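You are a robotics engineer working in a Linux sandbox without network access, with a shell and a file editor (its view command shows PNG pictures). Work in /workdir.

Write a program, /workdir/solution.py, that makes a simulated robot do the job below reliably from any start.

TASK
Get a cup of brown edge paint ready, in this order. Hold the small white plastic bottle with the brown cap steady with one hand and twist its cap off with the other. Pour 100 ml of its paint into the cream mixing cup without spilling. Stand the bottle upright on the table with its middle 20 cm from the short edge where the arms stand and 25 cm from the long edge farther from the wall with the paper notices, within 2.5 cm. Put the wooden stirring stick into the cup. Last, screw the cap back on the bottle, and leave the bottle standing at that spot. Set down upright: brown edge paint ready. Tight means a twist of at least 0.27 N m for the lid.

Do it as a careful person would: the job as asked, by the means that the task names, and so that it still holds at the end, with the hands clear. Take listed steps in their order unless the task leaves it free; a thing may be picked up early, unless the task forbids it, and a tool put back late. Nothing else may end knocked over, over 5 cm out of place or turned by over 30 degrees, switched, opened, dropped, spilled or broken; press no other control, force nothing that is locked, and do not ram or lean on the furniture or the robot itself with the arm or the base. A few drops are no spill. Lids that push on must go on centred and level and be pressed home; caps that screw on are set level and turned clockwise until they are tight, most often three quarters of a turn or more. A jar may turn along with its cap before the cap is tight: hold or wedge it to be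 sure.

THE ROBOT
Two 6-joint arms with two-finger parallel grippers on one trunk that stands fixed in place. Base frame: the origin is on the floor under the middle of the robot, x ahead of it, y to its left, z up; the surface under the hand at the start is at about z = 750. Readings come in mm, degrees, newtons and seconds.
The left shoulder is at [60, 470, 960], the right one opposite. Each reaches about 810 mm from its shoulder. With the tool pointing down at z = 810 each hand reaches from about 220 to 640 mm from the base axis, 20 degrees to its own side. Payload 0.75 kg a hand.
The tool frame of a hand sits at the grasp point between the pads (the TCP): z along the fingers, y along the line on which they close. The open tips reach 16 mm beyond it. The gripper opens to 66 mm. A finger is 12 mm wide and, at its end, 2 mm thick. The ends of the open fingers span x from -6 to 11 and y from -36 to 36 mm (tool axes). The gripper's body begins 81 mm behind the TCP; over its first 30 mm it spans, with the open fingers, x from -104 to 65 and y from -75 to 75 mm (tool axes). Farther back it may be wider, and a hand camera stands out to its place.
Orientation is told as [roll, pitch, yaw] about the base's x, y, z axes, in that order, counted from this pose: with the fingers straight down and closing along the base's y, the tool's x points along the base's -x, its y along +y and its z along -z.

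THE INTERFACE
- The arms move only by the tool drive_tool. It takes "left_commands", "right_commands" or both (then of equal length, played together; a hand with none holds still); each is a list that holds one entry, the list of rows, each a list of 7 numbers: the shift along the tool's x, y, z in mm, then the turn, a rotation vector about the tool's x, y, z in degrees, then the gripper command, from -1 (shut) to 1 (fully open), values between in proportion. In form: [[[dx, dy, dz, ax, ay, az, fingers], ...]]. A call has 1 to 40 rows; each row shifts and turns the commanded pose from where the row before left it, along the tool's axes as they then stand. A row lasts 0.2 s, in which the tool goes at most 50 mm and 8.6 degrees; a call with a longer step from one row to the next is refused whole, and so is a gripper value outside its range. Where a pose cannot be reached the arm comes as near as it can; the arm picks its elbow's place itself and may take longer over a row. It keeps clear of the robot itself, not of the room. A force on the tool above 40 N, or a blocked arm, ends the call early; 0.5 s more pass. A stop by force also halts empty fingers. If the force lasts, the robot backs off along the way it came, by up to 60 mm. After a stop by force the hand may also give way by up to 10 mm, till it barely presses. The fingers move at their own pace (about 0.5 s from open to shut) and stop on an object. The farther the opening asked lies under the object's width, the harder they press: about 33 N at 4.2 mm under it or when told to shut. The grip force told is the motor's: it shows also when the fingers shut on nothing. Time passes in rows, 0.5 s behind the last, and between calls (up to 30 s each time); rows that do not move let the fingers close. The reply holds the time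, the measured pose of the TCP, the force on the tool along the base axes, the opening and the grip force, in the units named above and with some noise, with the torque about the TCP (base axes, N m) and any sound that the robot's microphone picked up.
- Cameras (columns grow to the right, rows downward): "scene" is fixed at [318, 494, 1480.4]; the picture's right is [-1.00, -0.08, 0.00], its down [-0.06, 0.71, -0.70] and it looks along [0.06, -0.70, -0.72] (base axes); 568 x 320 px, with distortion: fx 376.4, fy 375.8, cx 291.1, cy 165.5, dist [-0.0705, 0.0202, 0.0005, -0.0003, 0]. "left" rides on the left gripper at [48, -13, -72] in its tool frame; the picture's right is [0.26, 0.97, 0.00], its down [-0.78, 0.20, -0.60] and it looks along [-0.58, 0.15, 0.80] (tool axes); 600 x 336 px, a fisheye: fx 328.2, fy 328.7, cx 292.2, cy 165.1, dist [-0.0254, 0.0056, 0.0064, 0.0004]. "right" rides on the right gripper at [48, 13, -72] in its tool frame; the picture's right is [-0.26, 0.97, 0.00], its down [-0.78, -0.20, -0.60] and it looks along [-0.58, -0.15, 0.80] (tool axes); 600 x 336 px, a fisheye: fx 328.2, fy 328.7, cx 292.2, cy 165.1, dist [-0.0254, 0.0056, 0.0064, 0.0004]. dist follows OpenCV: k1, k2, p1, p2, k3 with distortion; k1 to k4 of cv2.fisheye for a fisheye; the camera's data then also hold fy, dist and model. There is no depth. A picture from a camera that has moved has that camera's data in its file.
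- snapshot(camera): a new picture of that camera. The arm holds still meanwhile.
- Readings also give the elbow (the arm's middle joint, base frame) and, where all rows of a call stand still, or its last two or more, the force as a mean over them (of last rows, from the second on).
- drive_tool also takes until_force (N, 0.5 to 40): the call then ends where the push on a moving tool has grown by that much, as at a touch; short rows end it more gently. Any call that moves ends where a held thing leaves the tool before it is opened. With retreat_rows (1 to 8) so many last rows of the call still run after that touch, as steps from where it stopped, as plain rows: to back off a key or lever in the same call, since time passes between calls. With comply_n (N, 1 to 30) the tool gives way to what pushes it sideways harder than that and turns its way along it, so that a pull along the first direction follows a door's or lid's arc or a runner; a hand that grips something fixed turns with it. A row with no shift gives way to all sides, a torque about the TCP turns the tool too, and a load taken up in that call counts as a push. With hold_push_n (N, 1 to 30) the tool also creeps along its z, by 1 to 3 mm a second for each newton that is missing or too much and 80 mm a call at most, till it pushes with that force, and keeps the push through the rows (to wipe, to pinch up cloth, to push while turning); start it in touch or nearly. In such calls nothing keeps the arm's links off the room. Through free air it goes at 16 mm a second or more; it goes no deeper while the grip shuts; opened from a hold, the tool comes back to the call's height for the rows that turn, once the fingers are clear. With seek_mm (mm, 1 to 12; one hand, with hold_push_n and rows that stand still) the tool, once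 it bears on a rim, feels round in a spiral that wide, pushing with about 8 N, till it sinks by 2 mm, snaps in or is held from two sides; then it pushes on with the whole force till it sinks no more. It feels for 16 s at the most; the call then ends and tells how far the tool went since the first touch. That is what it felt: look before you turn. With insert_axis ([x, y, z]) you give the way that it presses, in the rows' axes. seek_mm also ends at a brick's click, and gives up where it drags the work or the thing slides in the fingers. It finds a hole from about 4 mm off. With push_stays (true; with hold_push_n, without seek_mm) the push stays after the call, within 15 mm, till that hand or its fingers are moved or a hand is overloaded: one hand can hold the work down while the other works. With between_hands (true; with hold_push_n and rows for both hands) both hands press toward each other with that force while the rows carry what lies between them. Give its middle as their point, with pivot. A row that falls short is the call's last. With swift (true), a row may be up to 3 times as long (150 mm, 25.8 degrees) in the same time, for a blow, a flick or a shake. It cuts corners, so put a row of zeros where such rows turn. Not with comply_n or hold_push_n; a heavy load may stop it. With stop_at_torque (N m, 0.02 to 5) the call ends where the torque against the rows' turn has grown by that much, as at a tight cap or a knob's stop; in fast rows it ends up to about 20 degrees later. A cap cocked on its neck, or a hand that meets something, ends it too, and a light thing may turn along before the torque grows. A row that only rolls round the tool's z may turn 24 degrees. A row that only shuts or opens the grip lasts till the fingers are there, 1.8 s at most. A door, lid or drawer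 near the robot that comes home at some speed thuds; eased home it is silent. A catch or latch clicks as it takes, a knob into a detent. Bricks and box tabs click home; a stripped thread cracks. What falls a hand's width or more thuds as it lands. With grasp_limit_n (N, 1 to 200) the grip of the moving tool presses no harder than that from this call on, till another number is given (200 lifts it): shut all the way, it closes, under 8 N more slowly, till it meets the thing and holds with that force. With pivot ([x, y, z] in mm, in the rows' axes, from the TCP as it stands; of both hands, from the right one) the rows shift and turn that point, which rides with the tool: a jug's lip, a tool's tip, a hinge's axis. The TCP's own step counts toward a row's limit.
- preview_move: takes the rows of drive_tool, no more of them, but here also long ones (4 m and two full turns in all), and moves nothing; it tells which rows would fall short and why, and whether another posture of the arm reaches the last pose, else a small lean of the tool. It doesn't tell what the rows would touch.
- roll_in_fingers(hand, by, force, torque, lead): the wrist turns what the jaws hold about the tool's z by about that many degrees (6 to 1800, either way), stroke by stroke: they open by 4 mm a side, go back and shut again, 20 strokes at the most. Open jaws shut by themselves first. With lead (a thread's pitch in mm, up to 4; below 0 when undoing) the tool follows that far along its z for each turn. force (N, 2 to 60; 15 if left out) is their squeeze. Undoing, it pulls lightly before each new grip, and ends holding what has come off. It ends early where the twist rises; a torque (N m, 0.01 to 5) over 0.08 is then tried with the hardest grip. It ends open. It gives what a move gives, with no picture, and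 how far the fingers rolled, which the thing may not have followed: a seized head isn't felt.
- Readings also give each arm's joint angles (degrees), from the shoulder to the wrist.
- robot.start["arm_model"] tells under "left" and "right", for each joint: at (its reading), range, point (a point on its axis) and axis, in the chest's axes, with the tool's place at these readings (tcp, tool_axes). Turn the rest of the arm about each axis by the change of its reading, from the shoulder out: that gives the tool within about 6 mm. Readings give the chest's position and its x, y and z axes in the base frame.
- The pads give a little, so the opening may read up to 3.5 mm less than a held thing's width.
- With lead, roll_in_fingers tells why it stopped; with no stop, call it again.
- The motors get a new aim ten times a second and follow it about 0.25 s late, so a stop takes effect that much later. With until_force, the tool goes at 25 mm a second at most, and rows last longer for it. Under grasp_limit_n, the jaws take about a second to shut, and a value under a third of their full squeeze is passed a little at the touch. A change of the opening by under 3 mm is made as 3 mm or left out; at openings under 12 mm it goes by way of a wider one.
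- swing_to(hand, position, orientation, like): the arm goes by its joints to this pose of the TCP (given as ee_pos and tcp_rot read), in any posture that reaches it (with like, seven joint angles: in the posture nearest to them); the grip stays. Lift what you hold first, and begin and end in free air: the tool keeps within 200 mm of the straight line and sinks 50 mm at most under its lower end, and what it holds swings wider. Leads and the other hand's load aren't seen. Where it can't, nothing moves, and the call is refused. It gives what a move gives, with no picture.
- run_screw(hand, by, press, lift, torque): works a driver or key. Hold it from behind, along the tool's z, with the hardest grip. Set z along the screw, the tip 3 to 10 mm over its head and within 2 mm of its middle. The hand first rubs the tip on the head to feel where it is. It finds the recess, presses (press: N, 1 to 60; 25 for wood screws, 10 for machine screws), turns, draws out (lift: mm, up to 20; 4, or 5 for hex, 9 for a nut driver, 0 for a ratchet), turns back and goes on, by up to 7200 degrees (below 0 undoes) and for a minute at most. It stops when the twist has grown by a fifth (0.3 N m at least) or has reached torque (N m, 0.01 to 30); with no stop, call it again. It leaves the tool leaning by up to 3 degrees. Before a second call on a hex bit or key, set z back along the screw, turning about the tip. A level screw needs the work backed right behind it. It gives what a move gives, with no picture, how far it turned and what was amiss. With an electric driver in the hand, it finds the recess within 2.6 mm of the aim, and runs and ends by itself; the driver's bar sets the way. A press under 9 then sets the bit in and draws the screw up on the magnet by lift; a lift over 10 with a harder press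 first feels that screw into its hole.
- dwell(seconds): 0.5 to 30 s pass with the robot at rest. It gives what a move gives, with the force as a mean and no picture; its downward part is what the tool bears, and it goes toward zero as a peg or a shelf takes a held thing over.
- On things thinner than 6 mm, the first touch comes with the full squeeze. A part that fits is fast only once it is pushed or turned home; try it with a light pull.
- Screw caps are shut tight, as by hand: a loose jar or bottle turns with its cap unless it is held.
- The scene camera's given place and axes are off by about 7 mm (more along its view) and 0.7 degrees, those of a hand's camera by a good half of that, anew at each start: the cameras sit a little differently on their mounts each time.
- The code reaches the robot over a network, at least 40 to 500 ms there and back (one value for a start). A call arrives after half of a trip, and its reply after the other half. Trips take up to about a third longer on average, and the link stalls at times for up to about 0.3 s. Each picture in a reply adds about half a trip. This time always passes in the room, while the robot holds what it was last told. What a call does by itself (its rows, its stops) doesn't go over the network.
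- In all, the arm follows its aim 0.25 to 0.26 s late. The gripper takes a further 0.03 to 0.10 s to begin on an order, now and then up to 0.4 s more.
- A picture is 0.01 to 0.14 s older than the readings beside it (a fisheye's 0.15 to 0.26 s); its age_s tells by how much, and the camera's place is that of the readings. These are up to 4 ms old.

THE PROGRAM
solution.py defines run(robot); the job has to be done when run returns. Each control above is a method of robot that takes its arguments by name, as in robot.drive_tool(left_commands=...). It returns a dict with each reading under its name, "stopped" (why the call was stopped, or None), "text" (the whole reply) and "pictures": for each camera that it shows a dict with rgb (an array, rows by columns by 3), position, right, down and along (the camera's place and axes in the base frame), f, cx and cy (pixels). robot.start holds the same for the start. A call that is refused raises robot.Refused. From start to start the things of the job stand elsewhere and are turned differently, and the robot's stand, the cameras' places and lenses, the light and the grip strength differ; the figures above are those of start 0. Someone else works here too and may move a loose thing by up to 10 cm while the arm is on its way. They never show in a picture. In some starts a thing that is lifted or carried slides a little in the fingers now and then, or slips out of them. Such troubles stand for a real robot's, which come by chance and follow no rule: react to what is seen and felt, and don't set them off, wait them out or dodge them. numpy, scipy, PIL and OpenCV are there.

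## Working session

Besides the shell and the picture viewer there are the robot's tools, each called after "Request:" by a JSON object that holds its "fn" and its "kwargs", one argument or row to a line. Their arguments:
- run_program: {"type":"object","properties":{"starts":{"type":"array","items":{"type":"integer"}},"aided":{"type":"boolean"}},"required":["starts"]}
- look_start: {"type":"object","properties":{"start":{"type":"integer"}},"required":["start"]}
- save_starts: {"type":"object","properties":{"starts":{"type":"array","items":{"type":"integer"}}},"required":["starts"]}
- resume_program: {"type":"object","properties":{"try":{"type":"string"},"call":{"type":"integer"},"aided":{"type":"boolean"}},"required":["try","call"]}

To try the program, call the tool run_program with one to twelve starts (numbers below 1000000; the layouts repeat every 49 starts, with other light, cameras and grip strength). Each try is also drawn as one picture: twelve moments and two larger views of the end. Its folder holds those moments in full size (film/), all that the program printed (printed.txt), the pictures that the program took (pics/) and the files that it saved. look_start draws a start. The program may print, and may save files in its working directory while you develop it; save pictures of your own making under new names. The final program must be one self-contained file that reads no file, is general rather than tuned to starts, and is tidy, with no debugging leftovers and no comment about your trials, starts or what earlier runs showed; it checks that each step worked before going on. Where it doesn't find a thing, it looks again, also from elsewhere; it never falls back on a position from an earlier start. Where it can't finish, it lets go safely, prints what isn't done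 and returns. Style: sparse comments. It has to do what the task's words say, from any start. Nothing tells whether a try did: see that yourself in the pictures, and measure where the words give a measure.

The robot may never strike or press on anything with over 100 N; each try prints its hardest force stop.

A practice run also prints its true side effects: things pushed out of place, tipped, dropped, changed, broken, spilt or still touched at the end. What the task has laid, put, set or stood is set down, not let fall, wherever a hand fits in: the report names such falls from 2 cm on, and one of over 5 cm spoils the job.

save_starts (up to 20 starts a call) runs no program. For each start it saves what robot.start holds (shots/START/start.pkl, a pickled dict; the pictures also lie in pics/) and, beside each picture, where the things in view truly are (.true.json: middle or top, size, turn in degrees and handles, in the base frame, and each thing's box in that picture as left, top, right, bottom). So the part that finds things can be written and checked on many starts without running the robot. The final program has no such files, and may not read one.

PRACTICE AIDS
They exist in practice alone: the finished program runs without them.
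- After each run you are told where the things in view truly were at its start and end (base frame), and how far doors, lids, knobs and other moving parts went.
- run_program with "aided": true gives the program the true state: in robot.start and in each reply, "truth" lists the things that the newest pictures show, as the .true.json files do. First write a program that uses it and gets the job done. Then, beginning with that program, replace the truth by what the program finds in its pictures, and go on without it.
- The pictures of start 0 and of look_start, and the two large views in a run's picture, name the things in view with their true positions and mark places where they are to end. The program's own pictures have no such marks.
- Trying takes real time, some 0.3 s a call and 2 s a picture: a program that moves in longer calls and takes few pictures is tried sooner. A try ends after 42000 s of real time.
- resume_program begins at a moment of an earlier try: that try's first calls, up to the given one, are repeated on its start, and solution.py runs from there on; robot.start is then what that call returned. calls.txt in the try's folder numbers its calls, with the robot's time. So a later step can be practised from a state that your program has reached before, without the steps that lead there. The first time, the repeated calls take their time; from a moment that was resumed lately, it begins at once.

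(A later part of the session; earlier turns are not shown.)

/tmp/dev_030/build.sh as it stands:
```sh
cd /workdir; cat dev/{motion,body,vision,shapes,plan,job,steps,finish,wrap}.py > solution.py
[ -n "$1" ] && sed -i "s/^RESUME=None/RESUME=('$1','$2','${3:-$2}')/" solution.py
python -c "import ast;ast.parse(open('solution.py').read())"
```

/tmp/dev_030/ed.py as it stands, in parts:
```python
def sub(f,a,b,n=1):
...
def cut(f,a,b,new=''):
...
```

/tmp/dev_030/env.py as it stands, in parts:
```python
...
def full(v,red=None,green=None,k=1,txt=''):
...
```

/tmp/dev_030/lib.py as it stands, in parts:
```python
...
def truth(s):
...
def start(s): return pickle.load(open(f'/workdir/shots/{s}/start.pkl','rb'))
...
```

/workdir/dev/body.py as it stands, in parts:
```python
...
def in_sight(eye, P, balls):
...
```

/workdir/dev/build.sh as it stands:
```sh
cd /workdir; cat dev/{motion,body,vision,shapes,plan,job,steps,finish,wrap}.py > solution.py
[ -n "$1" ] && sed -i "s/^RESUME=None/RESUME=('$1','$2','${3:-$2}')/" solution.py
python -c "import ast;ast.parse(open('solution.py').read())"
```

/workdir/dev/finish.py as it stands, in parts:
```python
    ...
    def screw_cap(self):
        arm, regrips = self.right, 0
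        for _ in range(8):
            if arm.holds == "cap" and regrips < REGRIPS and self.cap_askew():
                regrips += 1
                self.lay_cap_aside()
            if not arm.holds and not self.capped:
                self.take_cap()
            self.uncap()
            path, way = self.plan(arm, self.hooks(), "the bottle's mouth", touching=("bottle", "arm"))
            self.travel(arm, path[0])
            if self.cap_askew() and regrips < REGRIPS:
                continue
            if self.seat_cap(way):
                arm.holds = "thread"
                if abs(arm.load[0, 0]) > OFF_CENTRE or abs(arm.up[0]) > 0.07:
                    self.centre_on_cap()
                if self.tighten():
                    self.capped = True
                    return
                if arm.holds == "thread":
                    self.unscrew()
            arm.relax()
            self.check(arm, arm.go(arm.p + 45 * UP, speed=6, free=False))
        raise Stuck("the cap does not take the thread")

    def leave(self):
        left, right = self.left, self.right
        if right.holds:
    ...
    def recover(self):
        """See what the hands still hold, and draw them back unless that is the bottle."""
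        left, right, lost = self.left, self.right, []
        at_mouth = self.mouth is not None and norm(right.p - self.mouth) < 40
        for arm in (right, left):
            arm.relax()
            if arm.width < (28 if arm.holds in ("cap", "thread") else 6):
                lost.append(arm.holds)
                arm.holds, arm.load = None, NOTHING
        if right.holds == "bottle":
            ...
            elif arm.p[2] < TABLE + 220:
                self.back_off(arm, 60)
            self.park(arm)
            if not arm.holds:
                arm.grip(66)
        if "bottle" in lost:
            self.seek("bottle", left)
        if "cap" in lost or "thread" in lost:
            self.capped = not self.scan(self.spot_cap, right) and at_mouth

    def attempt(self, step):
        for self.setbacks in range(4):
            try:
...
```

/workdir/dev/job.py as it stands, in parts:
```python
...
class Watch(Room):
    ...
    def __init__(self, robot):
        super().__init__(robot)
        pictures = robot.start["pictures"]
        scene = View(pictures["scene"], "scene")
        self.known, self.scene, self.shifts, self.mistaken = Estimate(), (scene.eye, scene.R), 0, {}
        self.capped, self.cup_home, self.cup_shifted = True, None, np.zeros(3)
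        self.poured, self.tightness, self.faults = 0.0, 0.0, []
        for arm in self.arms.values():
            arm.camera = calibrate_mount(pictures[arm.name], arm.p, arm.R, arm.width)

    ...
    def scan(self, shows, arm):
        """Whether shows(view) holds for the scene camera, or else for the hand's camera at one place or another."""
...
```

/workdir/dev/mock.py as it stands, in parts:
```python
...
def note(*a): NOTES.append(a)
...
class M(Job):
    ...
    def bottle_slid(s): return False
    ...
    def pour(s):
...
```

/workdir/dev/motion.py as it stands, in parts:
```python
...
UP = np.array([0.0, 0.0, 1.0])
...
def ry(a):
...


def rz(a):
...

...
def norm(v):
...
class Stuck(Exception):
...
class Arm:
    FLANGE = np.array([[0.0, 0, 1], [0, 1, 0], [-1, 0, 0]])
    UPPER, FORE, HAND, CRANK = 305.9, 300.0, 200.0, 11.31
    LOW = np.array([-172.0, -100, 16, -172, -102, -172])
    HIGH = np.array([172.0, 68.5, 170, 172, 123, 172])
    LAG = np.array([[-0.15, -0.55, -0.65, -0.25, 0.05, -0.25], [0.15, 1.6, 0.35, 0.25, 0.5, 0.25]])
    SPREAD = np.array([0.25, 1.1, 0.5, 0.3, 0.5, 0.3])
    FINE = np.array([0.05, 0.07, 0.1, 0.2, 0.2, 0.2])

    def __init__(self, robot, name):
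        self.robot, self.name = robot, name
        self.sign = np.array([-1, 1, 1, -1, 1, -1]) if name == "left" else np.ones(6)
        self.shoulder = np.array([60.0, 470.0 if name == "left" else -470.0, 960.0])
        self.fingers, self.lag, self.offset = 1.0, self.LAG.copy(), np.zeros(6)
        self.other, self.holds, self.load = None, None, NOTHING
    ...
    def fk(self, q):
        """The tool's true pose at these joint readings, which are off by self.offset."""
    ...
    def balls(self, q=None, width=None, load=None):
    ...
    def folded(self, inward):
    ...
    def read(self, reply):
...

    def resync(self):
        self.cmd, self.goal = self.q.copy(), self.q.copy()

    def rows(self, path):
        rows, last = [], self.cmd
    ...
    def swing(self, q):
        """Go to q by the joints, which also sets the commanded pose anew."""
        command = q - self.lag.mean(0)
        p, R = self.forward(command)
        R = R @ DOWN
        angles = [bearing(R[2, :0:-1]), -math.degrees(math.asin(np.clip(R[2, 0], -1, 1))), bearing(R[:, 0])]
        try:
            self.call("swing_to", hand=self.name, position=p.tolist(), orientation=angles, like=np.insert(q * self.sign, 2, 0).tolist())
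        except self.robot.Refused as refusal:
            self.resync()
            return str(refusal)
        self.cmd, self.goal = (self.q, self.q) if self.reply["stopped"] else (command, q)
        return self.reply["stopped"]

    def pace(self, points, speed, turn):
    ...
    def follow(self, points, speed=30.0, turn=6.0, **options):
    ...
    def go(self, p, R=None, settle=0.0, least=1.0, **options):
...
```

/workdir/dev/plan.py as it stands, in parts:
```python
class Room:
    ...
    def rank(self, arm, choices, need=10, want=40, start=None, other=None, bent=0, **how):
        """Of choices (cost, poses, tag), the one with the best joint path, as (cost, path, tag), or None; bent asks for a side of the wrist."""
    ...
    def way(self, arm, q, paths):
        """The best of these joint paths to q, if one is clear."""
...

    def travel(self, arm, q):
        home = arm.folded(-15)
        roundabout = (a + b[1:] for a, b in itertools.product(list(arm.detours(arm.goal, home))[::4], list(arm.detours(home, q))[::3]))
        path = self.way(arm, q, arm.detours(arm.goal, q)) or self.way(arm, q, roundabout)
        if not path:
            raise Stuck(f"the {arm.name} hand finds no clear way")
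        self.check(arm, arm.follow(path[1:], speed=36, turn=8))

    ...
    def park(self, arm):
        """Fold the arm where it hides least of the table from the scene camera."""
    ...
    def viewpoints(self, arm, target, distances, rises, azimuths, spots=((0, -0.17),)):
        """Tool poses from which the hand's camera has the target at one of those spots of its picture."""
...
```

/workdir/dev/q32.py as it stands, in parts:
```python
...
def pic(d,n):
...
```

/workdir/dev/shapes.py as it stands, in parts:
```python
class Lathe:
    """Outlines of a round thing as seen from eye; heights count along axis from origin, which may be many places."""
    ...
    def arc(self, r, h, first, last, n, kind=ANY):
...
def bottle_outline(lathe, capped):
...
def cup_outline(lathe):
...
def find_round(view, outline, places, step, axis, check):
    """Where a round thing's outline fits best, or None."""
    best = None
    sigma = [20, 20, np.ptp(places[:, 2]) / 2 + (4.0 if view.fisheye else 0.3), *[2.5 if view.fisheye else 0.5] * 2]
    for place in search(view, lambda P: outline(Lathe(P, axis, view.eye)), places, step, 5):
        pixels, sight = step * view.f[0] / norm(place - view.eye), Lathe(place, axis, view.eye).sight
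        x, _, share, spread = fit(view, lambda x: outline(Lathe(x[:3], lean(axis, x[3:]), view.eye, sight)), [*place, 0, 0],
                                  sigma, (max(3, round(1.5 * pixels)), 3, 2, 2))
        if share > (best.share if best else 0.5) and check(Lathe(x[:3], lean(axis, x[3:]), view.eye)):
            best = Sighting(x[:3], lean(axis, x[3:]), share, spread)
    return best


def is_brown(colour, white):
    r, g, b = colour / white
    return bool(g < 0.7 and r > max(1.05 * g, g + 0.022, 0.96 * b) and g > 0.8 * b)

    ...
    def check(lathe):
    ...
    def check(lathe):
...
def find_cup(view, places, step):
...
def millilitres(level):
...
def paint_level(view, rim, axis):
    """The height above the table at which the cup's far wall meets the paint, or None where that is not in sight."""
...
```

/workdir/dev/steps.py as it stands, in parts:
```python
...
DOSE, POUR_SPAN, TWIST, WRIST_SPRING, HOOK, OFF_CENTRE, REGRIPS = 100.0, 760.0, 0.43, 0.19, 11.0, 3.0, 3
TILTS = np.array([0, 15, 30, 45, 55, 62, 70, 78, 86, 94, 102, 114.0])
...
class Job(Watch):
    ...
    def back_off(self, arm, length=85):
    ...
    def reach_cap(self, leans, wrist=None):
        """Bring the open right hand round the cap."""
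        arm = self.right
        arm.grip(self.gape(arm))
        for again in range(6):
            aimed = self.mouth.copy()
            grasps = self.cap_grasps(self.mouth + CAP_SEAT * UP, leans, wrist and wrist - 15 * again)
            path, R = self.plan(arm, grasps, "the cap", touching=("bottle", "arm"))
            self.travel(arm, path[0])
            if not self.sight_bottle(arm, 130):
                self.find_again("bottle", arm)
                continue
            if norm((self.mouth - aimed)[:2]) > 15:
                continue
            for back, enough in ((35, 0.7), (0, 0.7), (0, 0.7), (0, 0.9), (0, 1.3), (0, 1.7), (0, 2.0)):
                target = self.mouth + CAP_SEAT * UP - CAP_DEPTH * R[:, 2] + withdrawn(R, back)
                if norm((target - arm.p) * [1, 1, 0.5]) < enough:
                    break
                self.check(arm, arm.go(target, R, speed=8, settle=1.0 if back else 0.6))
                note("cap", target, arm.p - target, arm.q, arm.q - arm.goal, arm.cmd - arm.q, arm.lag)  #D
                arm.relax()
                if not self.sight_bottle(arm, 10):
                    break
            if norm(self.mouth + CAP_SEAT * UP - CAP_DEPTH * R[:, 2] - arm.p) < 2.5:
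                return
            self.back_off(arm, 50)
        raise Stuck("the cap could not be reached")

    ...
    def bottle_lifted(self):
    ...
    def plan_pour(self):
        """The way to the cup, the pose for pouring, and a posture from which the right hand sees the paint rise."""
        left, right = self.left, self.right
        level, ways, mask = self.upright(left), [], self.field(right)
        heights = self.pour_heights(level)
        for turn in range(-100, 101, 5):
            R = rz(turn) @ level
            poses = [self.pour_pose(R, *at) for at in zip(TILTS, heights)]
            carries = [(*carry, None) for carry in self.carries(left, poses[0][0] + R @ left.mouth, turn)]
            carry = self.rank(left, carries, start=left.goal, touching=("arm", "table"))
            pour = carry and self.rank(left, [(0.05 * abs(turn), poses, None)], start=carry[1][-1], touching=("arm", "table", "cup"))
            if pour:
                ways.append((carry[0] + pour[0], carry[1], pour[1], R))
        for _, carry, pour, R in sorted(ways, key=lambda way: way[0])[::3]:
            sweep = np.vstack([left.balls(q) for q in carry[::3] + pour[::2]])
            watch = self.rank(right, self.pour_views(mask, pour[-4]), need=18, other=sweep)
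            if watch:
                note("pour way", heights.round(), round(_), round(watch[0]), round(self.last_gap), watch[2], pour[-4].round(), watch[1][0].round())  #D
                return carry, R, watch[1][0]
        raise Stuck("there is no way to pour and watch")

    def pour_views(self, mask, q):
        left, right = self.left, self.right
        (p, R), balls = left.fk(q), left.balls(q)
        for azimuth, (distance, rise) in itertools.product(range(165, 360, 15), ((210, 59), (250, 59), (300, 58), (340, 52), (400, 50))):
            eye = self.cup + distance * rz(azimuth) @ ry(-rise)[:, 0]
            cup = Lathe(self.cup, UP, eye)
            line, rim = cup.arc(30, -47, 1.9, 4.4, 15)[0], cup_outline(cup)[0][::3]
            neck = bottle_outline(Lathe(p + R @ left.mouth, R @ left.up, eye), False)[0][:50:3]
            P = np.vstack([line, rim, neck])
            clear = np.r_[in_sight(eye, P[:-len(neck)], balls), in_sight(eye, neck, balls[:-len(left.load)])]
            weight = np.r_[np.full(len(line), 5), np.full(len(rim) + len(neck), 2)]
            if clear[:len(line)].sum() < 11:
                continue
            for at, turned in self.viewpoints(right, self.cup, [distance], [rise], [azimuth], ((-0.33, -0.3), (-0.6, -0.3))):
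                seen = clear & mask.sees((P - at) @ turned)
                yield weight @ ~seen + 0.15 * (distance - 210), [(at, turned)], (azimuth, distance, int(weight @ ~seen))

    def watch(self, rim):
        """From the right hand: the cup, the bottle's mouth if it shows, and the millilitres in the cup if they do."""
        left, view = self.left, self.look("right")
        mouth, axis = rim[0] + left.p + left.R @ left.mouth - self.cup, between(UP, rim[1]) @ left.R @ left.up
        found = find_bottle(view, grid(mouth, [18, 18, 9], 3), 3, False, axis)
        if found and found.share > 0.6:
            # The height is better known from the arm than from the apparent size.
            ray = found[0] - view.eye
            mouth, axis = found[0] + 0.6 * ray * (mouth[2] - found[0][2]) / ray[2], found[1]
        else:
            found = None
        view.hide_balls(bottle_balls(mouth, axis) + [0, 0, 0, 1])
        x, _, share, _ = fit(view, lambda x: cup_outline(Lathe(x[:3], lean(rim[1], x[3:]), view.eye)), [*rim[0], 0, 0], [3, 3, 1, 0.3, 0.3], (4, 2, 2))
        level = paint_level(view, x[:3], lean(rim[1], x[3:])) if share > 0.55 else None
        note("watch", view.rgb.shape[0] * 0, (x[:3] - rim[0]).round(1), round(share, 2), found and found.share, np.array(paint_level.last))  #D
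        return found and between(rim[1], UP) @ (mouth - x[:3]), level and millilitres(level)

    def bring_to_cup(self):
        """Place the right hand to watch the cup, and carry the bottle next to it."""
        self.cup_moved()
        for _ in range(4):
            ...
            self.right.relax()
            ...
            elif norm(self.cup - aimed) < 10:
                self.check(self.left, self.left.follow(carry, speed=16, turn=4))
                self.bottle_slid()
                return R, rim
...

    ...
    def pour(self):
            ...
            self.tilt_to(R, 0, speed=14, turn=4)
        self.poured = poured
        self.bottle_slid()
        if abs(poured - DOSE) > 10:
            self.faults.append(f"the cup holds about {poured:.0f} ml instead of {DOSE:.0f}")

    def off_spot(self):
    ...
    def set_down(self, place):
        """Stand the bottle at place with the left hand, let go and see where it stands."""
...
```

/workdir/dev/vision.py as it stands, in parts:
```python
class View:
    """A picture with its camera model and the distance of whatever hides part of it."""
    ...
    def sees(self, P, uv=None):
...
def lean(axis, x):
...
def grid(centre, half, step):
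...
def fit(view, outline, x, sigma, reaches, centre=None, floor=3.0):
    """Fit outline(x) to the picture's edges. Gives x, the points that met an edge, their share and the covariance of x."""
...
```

View /workdir/view/a.png

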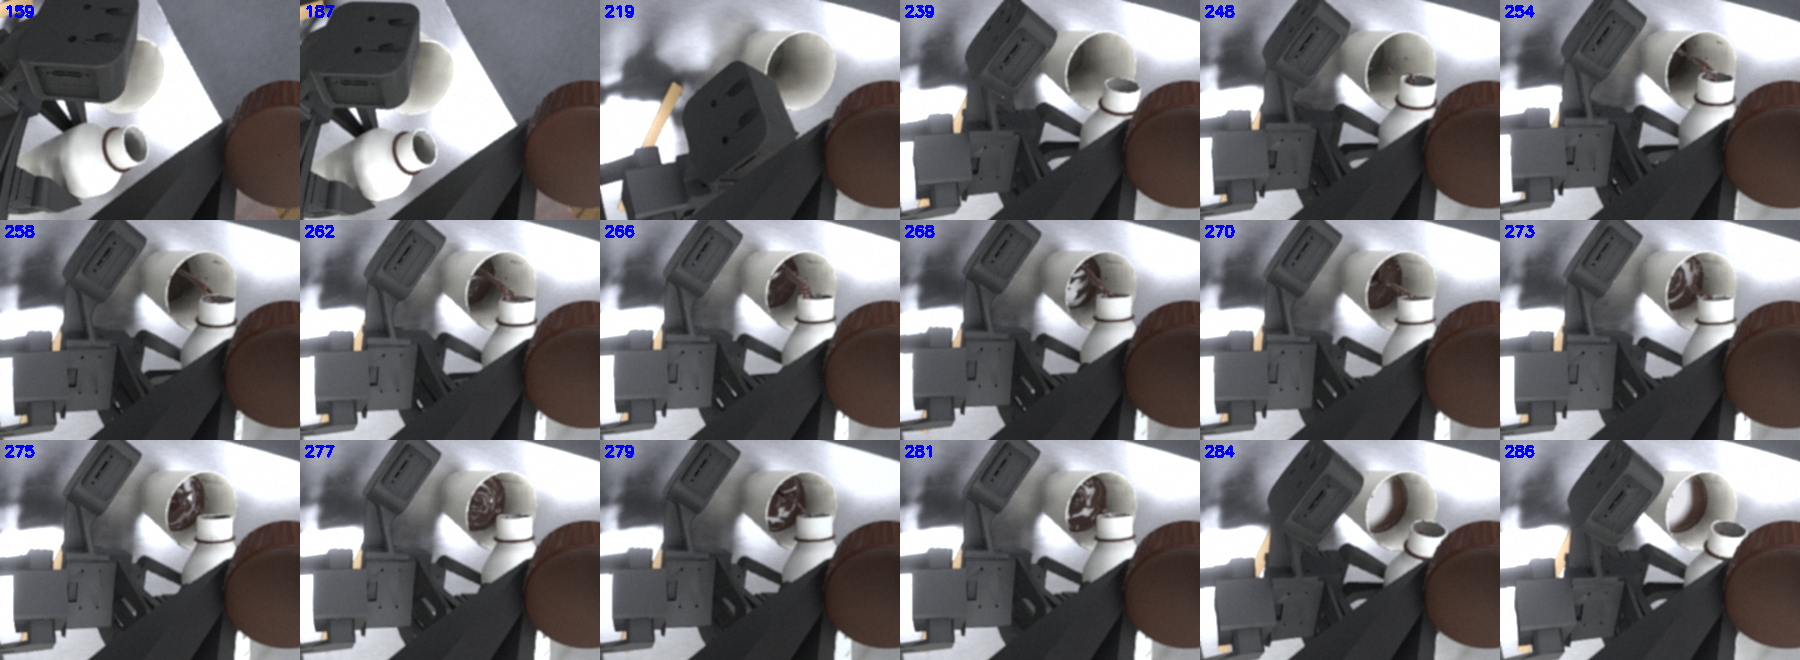

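```bash
cd /workdir; cat dev/q32.py; cat dev/vision.py | sed -n 1,75p; sed -n '/^def cup_radius/,/^def paint_level/p' dev/shapes.py
```

```text
import json,numpy as np,sys,pickle,glob
from PIL import Image
np.set_printoptions(precision=1,suppress=True,linewidth=200)
exec(open('/workdir/dev/final_057.py.txt').read())
def pic(d,n):
    f=glob.glob(f'{d}/pics/{int(n):03d}_*.png')[-1]; j=json.load(open(f[:-3]+'json')); j['rgb']=np.array(Image.open(f).convert('RGB')); return j,f.split('_')[-1][:-4]
if __name__=='__main__':
    d=glob.glob('/workdir/runs/*'+sys.argv[1])[-1]; near=eval(sys.argv[2]); capped=int(sys.argv[3])
    for n in sys.argv[4:]:
        j,c=pic(d,n); v=View(j,c)
        f=find_bottle(v,grid(near,[36,36,15],3),3,capped)
        print(n,c,f and (f.place,np.degrees(f.axis[:2]),round(f.share,2)), 'eye',v.eye)


class View:
    """A picture with its camera model and the distance of whatever hides part of it."""

    def __init__(self, picture, camera):
        self.camera, self.rgb = camera, picture["rgb"].astype(np.float32)
        self.grey = np.log(self.rgb.mean(-1) + 20)
        self.warmth = cv2.GaussianBlur(np.log((self.rgb[..., 0] + 15) / (self.rgb[..., 2] + 15)), (0, 0), 0.7)
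        self.size = np.array(self.rgb.shape[1::-1])
        u, _, vt = np.linalg.svd([picture["right"], picture["down"], picture["along"]])
        self.eye, self.R = np.array(picture["position"], float), u @ vt
        self.f, self.c = np.array([picture["f"], picture["fy"]]), np.array([picture["cx"], picture["cy"]])
        self.dist, self.fisheye = np.array(picture["dist"], float), picture["model"] == "fisheye"
        self.depth = np.full(self.rgb.shape[:2], 1e4, np.float32)

    def bend(self, t):
        k, s = self.dist, t * t
        if self.fisheye:
            return t * (1 + s * (k[0] + s * (k[1] + s * (k[2] + s * k[3]))))
        return t * (1 + s * (k[0] + s * (k[1] + s * k[4])))

    def project(self, P):
        q = (np.asarray(P, float) - self.eye) @ self.R.T
        r = np.maximum(np.hypot(q[..., 0], q[..., 1]), 1e-9)
        t = np.minimum(np.arctan2(r, q[..., 2]), 1.5 if self.fisheye else 0.95)
        return q[..., :2] * (self.bend(t if self.fisheye else np.tan(t)) / r)[..., None] * self.f + self.c

    def sample(self, uv, image=None, how=cv2.INTER_LINEAR):
        image = self.rgb if image is None else image
        flat = np.asarray(uv, np.float32).reshape(-1, 2)
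        places = np.resize(flat, (len(flat) // 1000 + 1, 1000, 2))
        out = cv2.remap(image, places, None, how, borderMode=cv2.BORDER_REPLICATE)
        return out.reshape(-1, *image.shape[2:])[:len(flat)].reshape(*np.shape(uv)[:-1], *image.shape[2:])

    def sees(self, P, uv=None):
        uv = self.project(P) if uv is None else uv
        free = self.sample(uv, self.depth, cv2.INTER_NEAREST) > np.linalg.norm(P - self.eye, axis=-1)
        return free & ((uv > 2) & (uv < self.size - 3)).all(-1)

    def hide_hull(self, P, distance=0.0):
        cover = np.zeros(self.depth.shape, np.uint8)
        cv2.fillConvexPoly(cover, cv2.convexHull(np.round(self.project(P)).astype(np.int32)), 1)
        self.depth[(cover > 0) & (self.depth > distance)] = distance

    def hide_balls(self, balls):
        turn = np.linspace(0, 2 * np.pi, 12, endpoint=False)[:, None]
        for ball in balls:
            ray = ball[:3] - self.eye
            if ray @ self.R[2] > ball[3]:
                a, b = across(unit(ray))
                self.hide_hull(ball[:3] + ball[3] * (np.cos(turn) * a + np.sin(turn) * b), np.linalg.norm(ray))

    def colour(self, P):
        """The median colour at those points that are in sight."""
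        seen = self.sees(P)
        return np.median(self.sample(self.project(P))[seen], 0) + 8 if seen.any() else np.full(3, np.nan)

    def grain(self, blur):
        """The direction of the edges, as cosine and sine of twice the gradient's angle."""
        r, g, b = np.moveaxis(np.log(cv2.GaussianBlur(self.rgb, (0, 0), blur) + 20), -1, 0)
        gy, gx = np.gradient(np.stack([(r + g + b) / 3, 1.5 * (r - b), r + b - 2 * g]), axis=(1, 2))
        xx, yy, xy = (gx * gx).sum(0), (gy * gy).sum(0), (gx * gy).sum(0)
        return (np.stack([xx - yy, 2 * xy], -1) / (xx + yy + (0.018 / blur) ** 2)[..., None]).astype(np.float32)


def across(axis):
    a = unit(np.cross(axis, [1.0, 0, 0] if abs(axis[0]) < 0.8 else [0, 1.0, 0]))
    return a, np.cross(axis, a)


def lean(axis, x):
    a, b = across(axis)
    return unit(axis + math.radians(x[0]) * a + math.radians(x[1]) * b)

def cup_radius(level):
    return 26.5 + 7 * level / CUP


def millilitres(level):
    a, b = cup_radius(CUP_FLOOR), cup_radius(level)
    return math.pi * (level - CUP_FLOOR) * (a * a + a * b + b * b) / 3000


def paint_level(view, rim, axis):
```

```bash
cd /workdir; cat > dev/q36.py <<'EOF'
import sys; sys.path.insert(0,'/workdir/dev')
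from q32 import *
d=glob.glob('/workdir/runs/*'+sys.argv[1])[-1]; near=eval(sys.argv[2]); first=int(sys.argv[3])
j,c=pic(d,first); v=View(j,c); f=find_cup(v,grid(near,[60,60,25],5),5); print(f.place,np.degrees(f.axis[:2]),f.share)
for p in sorted(glob.glob(d+'/pics/*_right.png')):
    n=int(p.split('/')[-1][:3])
    if not int(sys.argv[4])<=n<=int(sys.argv[5]): continue
    j,c=pic(d,n); v=View(j,c)
    x,_,share,_=fit(v,lambda x:cup_outline(Lathe(x[:3],lean(f.axis,x[3:]),v.eye)),[*f.place,0,0],[3,3,1,.3,.3],(4,2,2))
    l=paint_level(v,x[:3],lean(f.axis,x[3:])); print(n,round(share,2),l and round(millilitres(l),1),end=' | ')
EOF
python - <<'EOF'
import json;print(open('/workdir/runs/057_start39223/pics/196_right.json').read())
EOF
python -c "
import json,glob
for f in glob.glob('/workdir/shots/23/*scene*.true.json')+glob.glob('/workdir/shots/23/pics/*scene*.true.json'):
    t=json.load(open(f)); t=t if isinstance(t,list) else t.get('things',t)
    print([(x['name'],x['centre']) for x in t if 'cup' in x['name']])
"
```

```text
{"position": [277.9, 126.7, 1086.1], "right": [0.6609, 0.2555, 0.7055], "down": [-0.0869, -0.9079, 0.4101], "along": [0.7454, -0.3324, -0.5779], "f": 328.2, "cx": 292.2, "cy": 165.1, "fy": 328.7, "dist": [-0.0254, 0.0056, 0.0064, 0.0004], "model": "fisheye", "age_s": 0.179}
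[('mixing cup', [438.0, 86.0, 795.0])]
```

```bash
cd /workdir; python dev/q36.py 057_start39223 "[438,86,840]" 196 219 286
```

```text
[431.2  90.9 841.7] [-1.5 -0.1] 0.8902439024390244
219 0.74 0.0 | 221 0.7 0.0 | 223 0.74 0.0 | 225 0.7 0.0 | 227 0.7 0.0 | 229 0.68 0.0 | 231 0.68 0.0 | 233 0.83 0.0 | 235 0.73 0.0 | 237 0.76 0.0 | 239 0.72 0.0 | 242 0.61 0.0 | 244 0.74 0.0 | 246 0.73 0.0 | 248 0.73 0.0 | 250 0.71 0.0 | 252 0.78 0.0 | 254 0.65 4.5 | 256 0.73 0.0 | 258 0.77 17.7 | 260 0.66 30.0 | 262 0.67 40.8 | 264 0.72 47.7 | 266 0.73 59.7 | 268 0.72 70.0 | 270 0.79 78.2 | 273 0.72 84.9 | 275 0.74 92.5 | 277 0.7 94.3 | 279 0.7 94.9 | 281 0.7 100.3 | 284 0.67 104.1 | 285 0.66 102.4 | 286 0.63 103.4 | 
```

```bash
cd /workdir; cat dev/ed.py; cat dev/mock.py; cat dev/mockall.sh
```

```text
def sub(f,a,b,n=1):
    f=f if '/' in f else f'/workdir/dev/{f}.py'
    s=open(f).read(); assert a in s,(f,a); open(f,'w').write(s.replace(a,b) if n==0 else s.replace(a,b,n))
def cut(f,a,b,new=''):
    f=f'/workdir/dev/{f}.py'; s=open(f).read(); i=s.index(a); j=s.index(b,i) if b else len(s); open(f,'w').write(s[:i]+new+s[j:])
PARTS=['motion','body','vision','shapes','plan','job','steps','finish']; exec(open('/workdir/dev/env.py').read())
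import time,traceback
NOTES=[]
def note(*a): NOTES.append(a)
class Fake:
    def __init__(s,n): s.start=start(n); s.T=truth(n)
def put(self,q): self.q=np.array(q,float); self.p,self.R=self.fk(self.q)
def fplay(self,path,**o): self.cmd=np.array(path[-1]); put(self,self.goal)
Arm.play=fplay
def ffollow(self,points,**o):
    self.goal=np.array(points[-1],float); self.cmd=self.goal.copy(); put(self,self.goal)
    low=0
    if self.holds=='bottle' and (self.R@self.up)[2]>.99: low=898-(self.p+self.R@self.mouth)[2]
    elif self.p[2]<790: low=max(750-(self.p+self.R@[x,0,16.5])[2] for x in(-2,8))
    if low>0: put(self,self.inverse(self.p+low*UP,self.R,self.q+self.offset)-self.offset)
Arm.follow=ffollow; Arm.call=lambda *a,**k:None; Arm.settle=lambda *a,**k:None
def frelax(s): s.goal=s.q.copy()
Arm.relax=frelax
def fgrip(s,o,**k): s.fingers=o/33-1; s.width=o if o else (13 if s.width<33 and s.p[2]<800 else 31.9 if s.name=='right' else 51)
Arm.grip=fgrip
find_stick.share=0,0
class M(Job):
    def look(s,camera):
        v=View(s.robot.start['pictures'][camera],camera); return v
    def spot_bottle(s,*a): s.mouth=s.mouth if s.mouth is not None else s.m0.copy(); return True
    def spot_cup(s,*a): s.cup=s.c0.copy() if s.cup is None else s.cup; return Sighting(s.cup,UP,1,None)
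    def spot_stick(s,*a): s.stick=s.s0.copy(); return True
    def spot_cap(s,*a): return True
    def bottle_slid(s): return False
    def let_go(s,arm):
        if arm.holds=='stick': s.s0=np.r_[(arm.p+arm.R@(arm.tip-75*arm.along))[:2],bearing(arm.R@arm.along)]; note('plan','c FETCH',0,0,0)
        Job.let_go(s,arm)
    def sight_bottle(s,arm,reach): return True
    def held_cap(s): return None
    def rake(s,arm,path,draw):
        note('plan','the RAKE'+arm.name[0],0,0,0); s.travel(arm,path[0]); arm.follow(path); s.s0=s.s0-draw*(1-12/norm(draw))
    def shift_cup(s,arm,path,shift): s.travel(arm,path[0]); arm.follow(path); s.cup=s.cup+shift
    def sight_handle(s,v): return True
    def cup_moved(s,v=None):
        if getattr(s,'late',None) is not None and not s.capped: s.cup,s.late=s.late,None; return True
        return False
    def tighten(s): s.right.follow([s.right.goal+[0,0,0,0,0,260]]); return True
    def find_table(s):
        c=np.r_[s.t0[:2],750]; h=s.t0[2]
        for corner,heading,distance in((np.array([230,130,750.]),0,330),(c,h,210)):
            poses=s.viewpoints(s.left, corner + rz(heading) @ [25, -35, 0], [distance], [89], [0], ((0, -0.17), (0, 0.1)))
            s.peer(s.left, poses, corner_outline([*corner[:2], heading, heading])[0])
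        s.known['table'][:]=s.t0
    def pour(s):
        R,rim=s.bring_to_cup(); [s.tilt_to(R,t) for t in(50,100,0)]
def setup(n,seed=0,moved=0):
    r=Fake(n); j=M(r); T=r.T; rng=np.random.default_rng(seed*100+n)
    j.jit=rng.normal(0,3,(3,3))*[1,1,0]*(seed>0)+0.
    if seed:
        for a in j.arms.values(): a.offset=rng.normal(0,1,6)*Estimate.HAND[:6]; put(a,a.q)
    j.m0=np.r_[T['brown paint bottle']['centre'][:2],898.]+j.jit[0]; j.c0=np.r_[T['mixing cup']['centre'][:2],840.]+j.jit[1]
    t=T.get('steel table',dict(top=[880,-170,750],yaw=-90)); h=t['yaw']+90; c=np.array(t['top'])+rz(h)@[-630,380,0]; j.t0=np.r_[c[:2],h]
    t=T['stirring stick']; j.s0=np.r_[t['centre'][:2],t['yaw']]+j.jit[2]*[1,1,.5]; j.known['table'][:]=j.t0
    while moved==3:
        s=j.s0+rz(rng.uniform(0,360))[:,0]*rng.uniform(40,100); P=stick_outline(s)[0]
        if j.on_table(P,5,400).all() and min(np.linalg.norm((P-x)[:,:2],axis=1).min() for x in(j.m0,j.c0,j.spot()))>40: j.s0=s; break
    late,c00=moved==4,j.c0.copy(); moved=2 if late else moved
    while moved in(1,2):
        d=rz(rng.uniform(0,360))[:,0]*rng.uniform(40,100); m,c=(j.m0+d,j.c0) if moved==1 else (j.m0,j.c0+d)
        j.known['table'][:]=j.t0; j.spot_stick()
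        if norm((m-c)[:2])>85 and j.on_table((m,c)[moved-1],45,400) and (moved==1 or norm((c-j.spot())[:2])>75) and min(np.linalg.norm((stick_outline(j.stick)[0]-x)[:,:2],axis=1).min() for x in((m,c)[moved-1],))>40: j.m0,j.c0=m,c; break
    if late: j.late,j.c0=j.c0,c00
    return j
STEPS='survey make_room uncap pour stand_bottle put_stick_in screw_cap leave'.split()
def short(a):
    if a[0]=='cup shift': return f'CUP {a[1]} {a[2]} {a[4][:2].round()}'
    if a[0]=='TROUBLE' and 'Stuck' not in a[1]: return a[1]
    if a[0]=='plan': return f'{"CARRY" if a[1][:2]=="ca" else a[1].split()[-1]}:{a[2]}/{a[4]}' if a[1]!='look' and (a[2]>60 or 'RAKE' in a[1] or a[4]<12 or a[1][0]=='c') else ''
    return f'P:{a[2]},{a[3]}/{a[4]}{a[5]}' if a[0]=='pour way' else ''
if __name__=='__main__':
  seed,moved=([int(a) for a in sys.argv[2:]]+[0,0])[:2]
  for n in eval(sys.argv[1]):
    NOTES.clear(); t0=time.time(); err=''
    try:
        j=setup(n,seed,moved)
        for step in STEPS:
            if not j.attempt(getattr(j,step)): raise Stuck('gave up')
        if seed==9: j.left.holds=None; j.give_up()
    except Stuck as e: err=f'FAIL {step}: {e} {j.mouth[:2].round()} {j.cup[:2].round()} {j.spot()[:2].round()}'
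    except Exception: err=traceback.format_exc()
    print(n,err,round(time.time()-t0),'|',' '.join(filter(None,map(short,NOTES))),flush=True)
# usage: mockall.sh "seeds" [moved]
cd /workdir; export OMP_NUM_THREADS=1
for s in $1; do python dev/mock.py "range(0,49,2)" $s $2 > /tmp/m_${s}_0.txt & python dev/mock.py "range(1,49,2)" $s $2 > /tmp/m_${s}_1.txt; wait; echo seed $s; cat /tmp/m_${s}_?.txt | awk '/^[a-z_]+: /{if(!m)m=$0; n++; next} {if(n||/FAIL/) print substr($0,1,150), "<<", n, m; n=0; m=""}'; done
```

```bash
cd /workdir; cp -r dev /tmp/dev_057; python - <<'EOF'
import sys; sys.path.insert(0,'dev')
from ed import *
sub('motion','''    LAG = np.array([[-0.15, -0.55, -0.65, -0.25, 0.05, -0.25], [0.15, 1.6, 0.35, 0.25, 0.5, 0.25]])
    SPREAD = np.array([0.25, 1.1, 0.5, 0.3, 0.5, 0.3])''','''    LAG = np.array([[-0.18, 0.1, -0.12, -0.22, -0.25, -0.25], [0.17, 2.1, 0.9, 0.24, 0.42, 0.25]])
    SPREAD = np.array([0.35, 1.2, 0.65, 0.45, 0.6, 0.4])''')
sub('motion','''    def resync(self):
        self.cmd, self.goal = self.q.copy(), self.q.copy()
''','''    def resync(self):
        """At the start and after a stop, the commanded pose can only be guessed from the readings."""
        self.cmd, self.goal, self.guessed = self.q.copy(), self.q.copy(), True
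''')
sub('motion','''        self.cmd, self.goal = (self.q, self.q) if self.reply["stopped"] else (command, q)
        return self.reply["stopped"]
''','''        self.cmd, self.goal, self.guessed = command, q, False
        if self.reply["stopped"]:
            self.resync()
        return self.reply["stopped"]
''')
sub('plan','''    def travel(self, arm, q):
        home = arm.folded(-15)
''','''    def travel(self, arm, q):
        if arm.guessed:
            arm.swing(arm.goal)
        home = arm.folded(-15)
''')
sub('steps','''arm.p) < 2.5:
                return
            self.back_off(arm, 50)''','''arm.p) < 2.5 + 0.5 * again:
                return
            self.back_off(arm, 50)''')
sub('steps','self.pour_views(mask, pour[-4]), need','self.pour_views(mask, pour), need')
cut('steps','    def pour_views(','    def watch(','''    def pour_views(self, mask, pour):
        """Poses from which the right hand sees lip, rim and paint past the left hand, unlike those that were tried."""
        left, right = self.left, self.right
        (p, R), hands = left.fk(pour[-4]), [left.balls(q) for q in (pour[-4], pour[-2], pour[5], (pour[3] + pour[4]) / 2)]
        for azimuth, (distance, rise) in itertools.product(range(165, 360, 15), ((210, 59), (250, 59), (300, 58), (340, 52), (400, 50))):
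            eye = self.cup + distance * rz(azimuth) @ ry(-rise)[:, 0]
            cup = Lathe(self.cup, UP, eye)
            line, rim = cup.arc(30, -47, 1.9, 4.4, 15)[0], cup_outline(cup)[0][::3]
            neck = bottle_outline(Lathe(p + R @ left.mouth, R @ left.up, eye), False)[0][:50:3]
            P = np.vstack([line, rim, neck])
            clear = np.r_[in_sight(eye, P[:-len(neck)], hands[0]), in_sight(eye, neck, hands[0][:-len(left.load)])]
            weight = np.r_[np.full(len(line), 5), np.full(len(rim) + len(neck), 2)]
            hidden = [np.sum(~in_sight(eye, line, balls)) for balls in hands]
            if hidden[0] > 4:
                continue
            cost = 0.15 * (distance - 210) + 8 * max(0, max(hidden) - 3)
            for at, turned in self.viewpoints(right, self.cup, [distance], [rise], [azimuth], ((-0.33, -0.3), (-0.6, -0.3))):
                seen = clear & mask.sees((P - at) @ turned)
                tried = sum(norm(at + turned @ mask.eye - old) < 60 for old in self.watched_from)
                yield cost + weight @ ~seen + 60 * tried, [(at, turned)], (azimuth, distance, int(weight @ ~seen), *map(int, hidden))

''')
sub('steps','''                self.check(self.left, self.left.follow(carry, speed=16, turn=4))
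''','''                self.watched_from.append(view.eye)
                self.check(self.left, self.left.follow(carry, speed=16, turn=4))
''')
sub('job','self.poured, self.tightness, self.faults = 0.0, 0.0, []','self.poured, self.tightness, self.faults, self.watched_from = 0.0, 0.0, [], []')
sub('steps','''        self.poured = poured
        self.bottle_slid()
''','''        self.poured = poured
        self.bottle_slid()
        if poured < DOSE - 7 and tilt < TILTS[-1]:
            raise Stuck("too little paint has run")
''')
sub('finish','''            self.check(arm, arm.go(arm.p + 45 * UP, speed=6, free=False))
        raise''','''            self.check(arm, arm.go(arm.p + 45 * UP, speed=6, free=False))
            # The cap may have tipped the bottle in the left hand; let go, it stands straight again.
            self.park(arm)
            self.set_down(self.mouth)
        raise''')
sub('finish','''        """See what the hands still hold, and draw them back unless that is the bottle."""''','''        """See what the hands still hold, and draw them back unless that is the lifted bottle."""''')
sub('finish','''            self.capped = not self.scan(self.spot_cap, right) and at_mouth
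''','''            self.capped = not self.scan(self.spot_cap, right) and at_mouth
        if left.holds == "bottle" and not self.bottle_lifted():
            self.set_down(self.mouth)
''')
sub('mock','Arm.follow=ffollow;','Arm.swing=lambda s,q:None; Arm.follow=ffollow;')
sub('mock','''        v=View(s.robot.start['pictures'][camera],camera); return v''','''        v=View(s.robot.start['pictures'][camera],camera)
        if camera!='scene': a=s.arms[camera]; v.eye=a.p+a.R@a.camera[0]
        return v''')
EOF
export OMP_NUM_THREADS=1; python dev/mock.py "range(0,49,2)" 0 > /tmp/a0.txt & python dev/mock.py "range(1,49,2)" 0 > /tmp/a1.txt; wait; cat /tmp/a?.txt | sort -n | grep -o "^[0-9]* \|P:[^)]*)\|FAIL.*\|^[a-z].*" | tr '\n' ' ' | sed 's/) /)\n/g'
```

```text
0  P:24,20/40(315, 210, 12, 0, 0, 0, 0)
1  P:25,52/40(270, 400, 16, 0, 0, 0, 0)
2  P:32,144/36(195, 300, 24, 0, 6, 15, 10)
3  P:24,18/39(300, 210, 16, 0, 0, 0, 0)
4  P:28,16/40(330, 210, 8, 0, 0, 0, 0)
5  P:23,19/40(300, 210, 18, 0, 0, 0, 0)
6  P:26,25/40(300, 210, 18, 0, 0, 0, 0)
7  P:25,14/40(315, 210, 6, 0, 0, 0, 0)
8  P:25,43/40(285, 340, 16, 0, 0, 0, 0)
9  P:26,20/40(300, 210, 12, 0, 0, 0, 0)
10  P:25,46/40(285, 340, 16, 0, 0, 0, 0)
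11  P:32,15/40(330, 210, 6, 0, 0, 0, 0)
12  P:26,19/40(330, 210, 12, 0, 0, 0, 0)
13  P:24,21/40(285, 210, 20, 0, 0, 0, 0)
14  P:25,24/40(315, 210, 16, 0, 0, 0, 0)
15  P:29,14/40(330, 210, 6, 0, 0, 0, 0)
16  P:24,35/40(300, 210, 18, 0, 0, 0, 0)
17  P:25,13/40(330, 210, 6, 0, 0, 0, 0)
18  P:35,26/40(300, 210, 18, 0, 0, 0, 0)
19  P:38,31/40(315, 250, 18, 0, 0, 0, 0)
20  P:25,50/40(285, 340, 16, 0, 0, 0, 0)
21  P:28,27/40(300, 210, 18, 0, 0, 0, 0)
22  P:38,19/40(300, 210, 12, 0, 0, 0, 0)
23  P:34,41/40(300, 340, 14, 0, 0, 0, 0)
24  P:29,24/40(300, 210, 16, 0, 0, 0, 0)
25  P:32,16/40(330, 210, 8, 0, 0, 0, 0)
26  P:27,21/40(300, 210, 12, 0, 0, 0, 0)
27  P:25,42/40(270, 340, 16, 0, 0, 0, 0)
28  P:24,23/40(315, 210, 16, 0, 0, 0, 0)
29  P:25,79/40(285, 210, 34, 0, 5, 0, 0)
30  P:26,52/40(285, 340, 16, 0, 0, 0, 0)
31  P:26,48/40(285, 340, 16, 0, 0, 0, 0)
32  P:24,23/40(285, 210, 22, 0, 0, 0, 0)
33  P:26,12/40(300, 210, 10, 0, 0, 0, 0)
34  P:24,17/40(285, 210, 16, 0, 0, 0, 0)
35  P:28,26/40(300, 210, 18, 0, 0, 0, 0)
36  P:24,22/40(315, 210, 14, 0, 0, 0, 0)
37  P:28,23/40(300, 210, 14, 0, 0, 0, 0)
38  P:26,81/40(270, 340, 38, 4, 5, 3, 0)
39  P:26,22/40(300, 210, 14, 0, 0, 0, 0)
40  P:25,42/40(270, 340, 14, 0, 0, 0, 0)
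41  P:24,24/40(300, 210, 16, 0, 0, 0, 0)
42  P:25,31/40(285, 210, 24, 0, 1, 0, 0)
43  P:25,29/40(300, 210, 20, 0, 0, 0, 0)
44  P:35,23/40(285, 210, 20, 0, 0, 0, 0)
45  P:25,41/40(270, 340, 14, 0, 0, 0, 0)
46  P:27,53/40(255, 400, 16, 0, 0, 0, 0)
47  P:29,24/40(300, 210, 16, 0, 0, 0, 0)
48  P:25,82/40(270, 400, 38, 4, 4, 2, 0)
```

```bash
cd /workdir; python - <<'EOF'
import sys; sys.path.insert(0,'dev')
from ed import *
cut('steps','''        for _, carry, pour, R in sorted(ways''','    def pour_views(','''        best = None
        for cost, carry, pour, R in sorted(ways, key=lambda way: way[0])[::2]:
            if best and best[0] < cost + 55:
                break
            sweep = np.vstack([left.balls(q) for q in carry[::3] + pour[::2]])
            watch = self.rank(right, self.pour_views(mask, pour), need=18, other=sweep)
            if watch and (not best or cost + watch[0] < best[0]):
                best = cost + watch[0], carry, R, watch[1][0]
                note("pour way", heights.round(), round(cost), round(watch[0]), round(self.last_gap), watch[2], pour[-4].round(), watch[1][0].round())  #D
        if not best:
            raise Stuck("there is no way to pour and watch")
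        return best[1:]

''')
EOF
export OMP_NUM_THREADS=1; python dev/mock.py "[2,29,38,48,23]" 0 > /tmp/a0.txt & python dev/mock.py "[2,29,38,48,23]" 1 > /tmp/a1.txt; wait; cat /tmp/a?.txt; python - <<'EOF'
PARTS=['motion']; exec(open('/workdir/dev/env.py').read())
for n in (2,29,38,48,23): T=truth(n); print(n,[(k,T[k]['centre'][:2]) for k in('mixing cup','brown paint bottle')])
EOF
```

```text
2  6 | P:32,144/36(195, 300, 24, 0, 6, 15, 10) P:37,39/34(300, 300, 12, 0, 0, 0, 0) CARRY:39/40
29  5 | P:25,79/40(285, 210, 34, 0, 5, 0, 0) P:25,42/40(270, 340, 16, 0, 0, 0, 0) CARRY:24/24
38  6 | CARRY:12/40 P:26,52/40(270, 400, 16, 0, 0, 0, 0) CARRY:24/24
48  5 | P:25,82/40(270, 400, 38, 4, 4, 2, 0) P:25,52/40(270, 400, 16, 0, 0, 0, 0) CARRY:24/24
23  5 | P:34,41/40(300, 340, 14, 0, 0, 0, 0) CARRY:28/25
2  6 | P:41,42/39(300, 300, 20, 0, 0, 0, 0) CARRY:40/24 bottle:62/25
29  5 | P:25,74/40(285, 210, 34, 0, 5, 0, 0) P:25,42/40(270, 340, 16, 0, 0, 0, 0) CARRY:24/24
38  6 | CARRY:10/40 P:26,67/40(270, 400, 31, 3, 2, 0, 0) P:26,43/40(270, 340, 16, 0, 0, 0, 0) CARRY:24/24
48  5 | P:25,81/40(270, 340, 38, 4, 5, 3, 0) P:26,43/40(270, 340, 16, 0, 0, 0, 0) CARRY:25/24
23  5 | bottle:61/40 P:38,43/40(300, 340, 16, 0, 0, 0, 0) CARRY:34/23
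2 [('mixing cup', [411.0, 148.0]), ('brown paint bottle', [449.0, -83.0])]
29 [('mixing cup', [623.0, 16.0]), ('brown paint bottle', [404.0, -79.0])]
38 [('mixing cup', [617.0, 123.0]), ('brown paint bottle', [515.0, -70.0])]
48 [('mixing cup', [634.0, 25.0]), ('brown paint bottle', [409.0, -125.0])]
23 [('mixing cup', [438.0, 86.0]), ('brown paint bottle', [483.0, -147.0])]
```

```bash
cd /workdir; bash dev/mockall.sh "1" 0; cat /tmp/m_1_?.txt | awk '{n=split($0,a,"P:"); print $1, a[n]}' | grep -o "^[0-9]* [^)]*)" | grep -v "0, 0, 0, 0)"; bash dev/mockall.sh "2" 2;  cat /tmp/m_2_?.txt | awk '{n=split($0,a,"P:"); print $1, a[n]}' | grep -o "^[0-9]* [^)]*)" | grep -v "0, 0, 0, 0)"; bash dev/build.sh
```

```text
seed 1
6 31,29/40(300, 210, 22, 0, 1, 0, 0)
45 25,67/40(270, 400, 31, 3, 2, 0, 0)
seed 2
46 FAIL pour: gave up [391. -50.] [703. 263.] [559. -64.] 9 | CARRY:9/40 << 4 pour: there is no way to pour and watch
48 FAIL pour: gave up [ 410. -120.] [705.  -4.] [ 400. -140.] 4 |  << 4 pour: there is no way to pour and watch
2 40,41/32(315, 250, 20, 0, 1, 0, 0)
6 31,50/22(300, 210, 24, 0, 3, 0, 0)
16 27,55/40(285, 340, 28, 2, 3, 0, 0)
20 25,31/40(285, 250, 18, 0, 2, 0, 0)
27 27,39/40(270, 300, 18, 0, 3, 0, 0)
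29 35,52/40(270, 340, 16, 0, 2, 0, 0)
41 24,42/40(285, 210, 22, 0, 3, 0, 0)
47 30,28/40(285, 210, 20, 0, 1, 0, 0)
```

```bash
cd /workdir; cat dev/env.py | head -8; sed 's#/workdir/dev/#/tmp/dev_057/#g; s#dev/{#/tmp/dev_057/{#' -i /tmp/dev_057/env.py /tmp/dev_057/mock.py; grep -n "dev" /tmp/dev_057/env.py /tmp/dev_057/mock.py | head; python /tmp/dev_057/mock.py "[46,48]" 2 2
```

```text
import sys; sys.path.insert(0,'/workdir/dev')
exec(''.join(open(f'/workdir/dev/{n}.py').read() for n in PARTS))
import pickle,glob,os
from lib import start,draw,truth
from mos import mos
np.set_printoptions(precision=2,suppress=True,linewidth=200)
def note(*a): pass
def pose(o,n):
/tmp/dev_057/env.py:1:import sys; sys.path.insert(0,'/workdir/dev')
/tmp/dev_057/env.py:2:exec(''.join(open(f'/tmp/dev_057/{n}.py').read() for n in PARTS))
/tmp/dev_057/mock.py:1:PARTS=['motion','body','vision','shapes','plan','job','steps','finish']; exec(open('/tmp/dev_057/env.py').read())
pour: there is no way to pour and watch
pour: there is no way to pour and watch
pour: there is no way to pour and watch
pour: there is no way to pour and watch
46 FAIL pour: gave up [391. -50.] [703. 263.] [559. -64.] 9 | CARRY:9/40
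pour: there is no way to pour and watch
pour: there is no way to pour and watch
pour: there is no way to pour and watch
pour: there is no way to pour and watch
48 FAIL pour: gave up [ 410. -120.] [705.  -4.] [ 400. -140.] 4 | 
```

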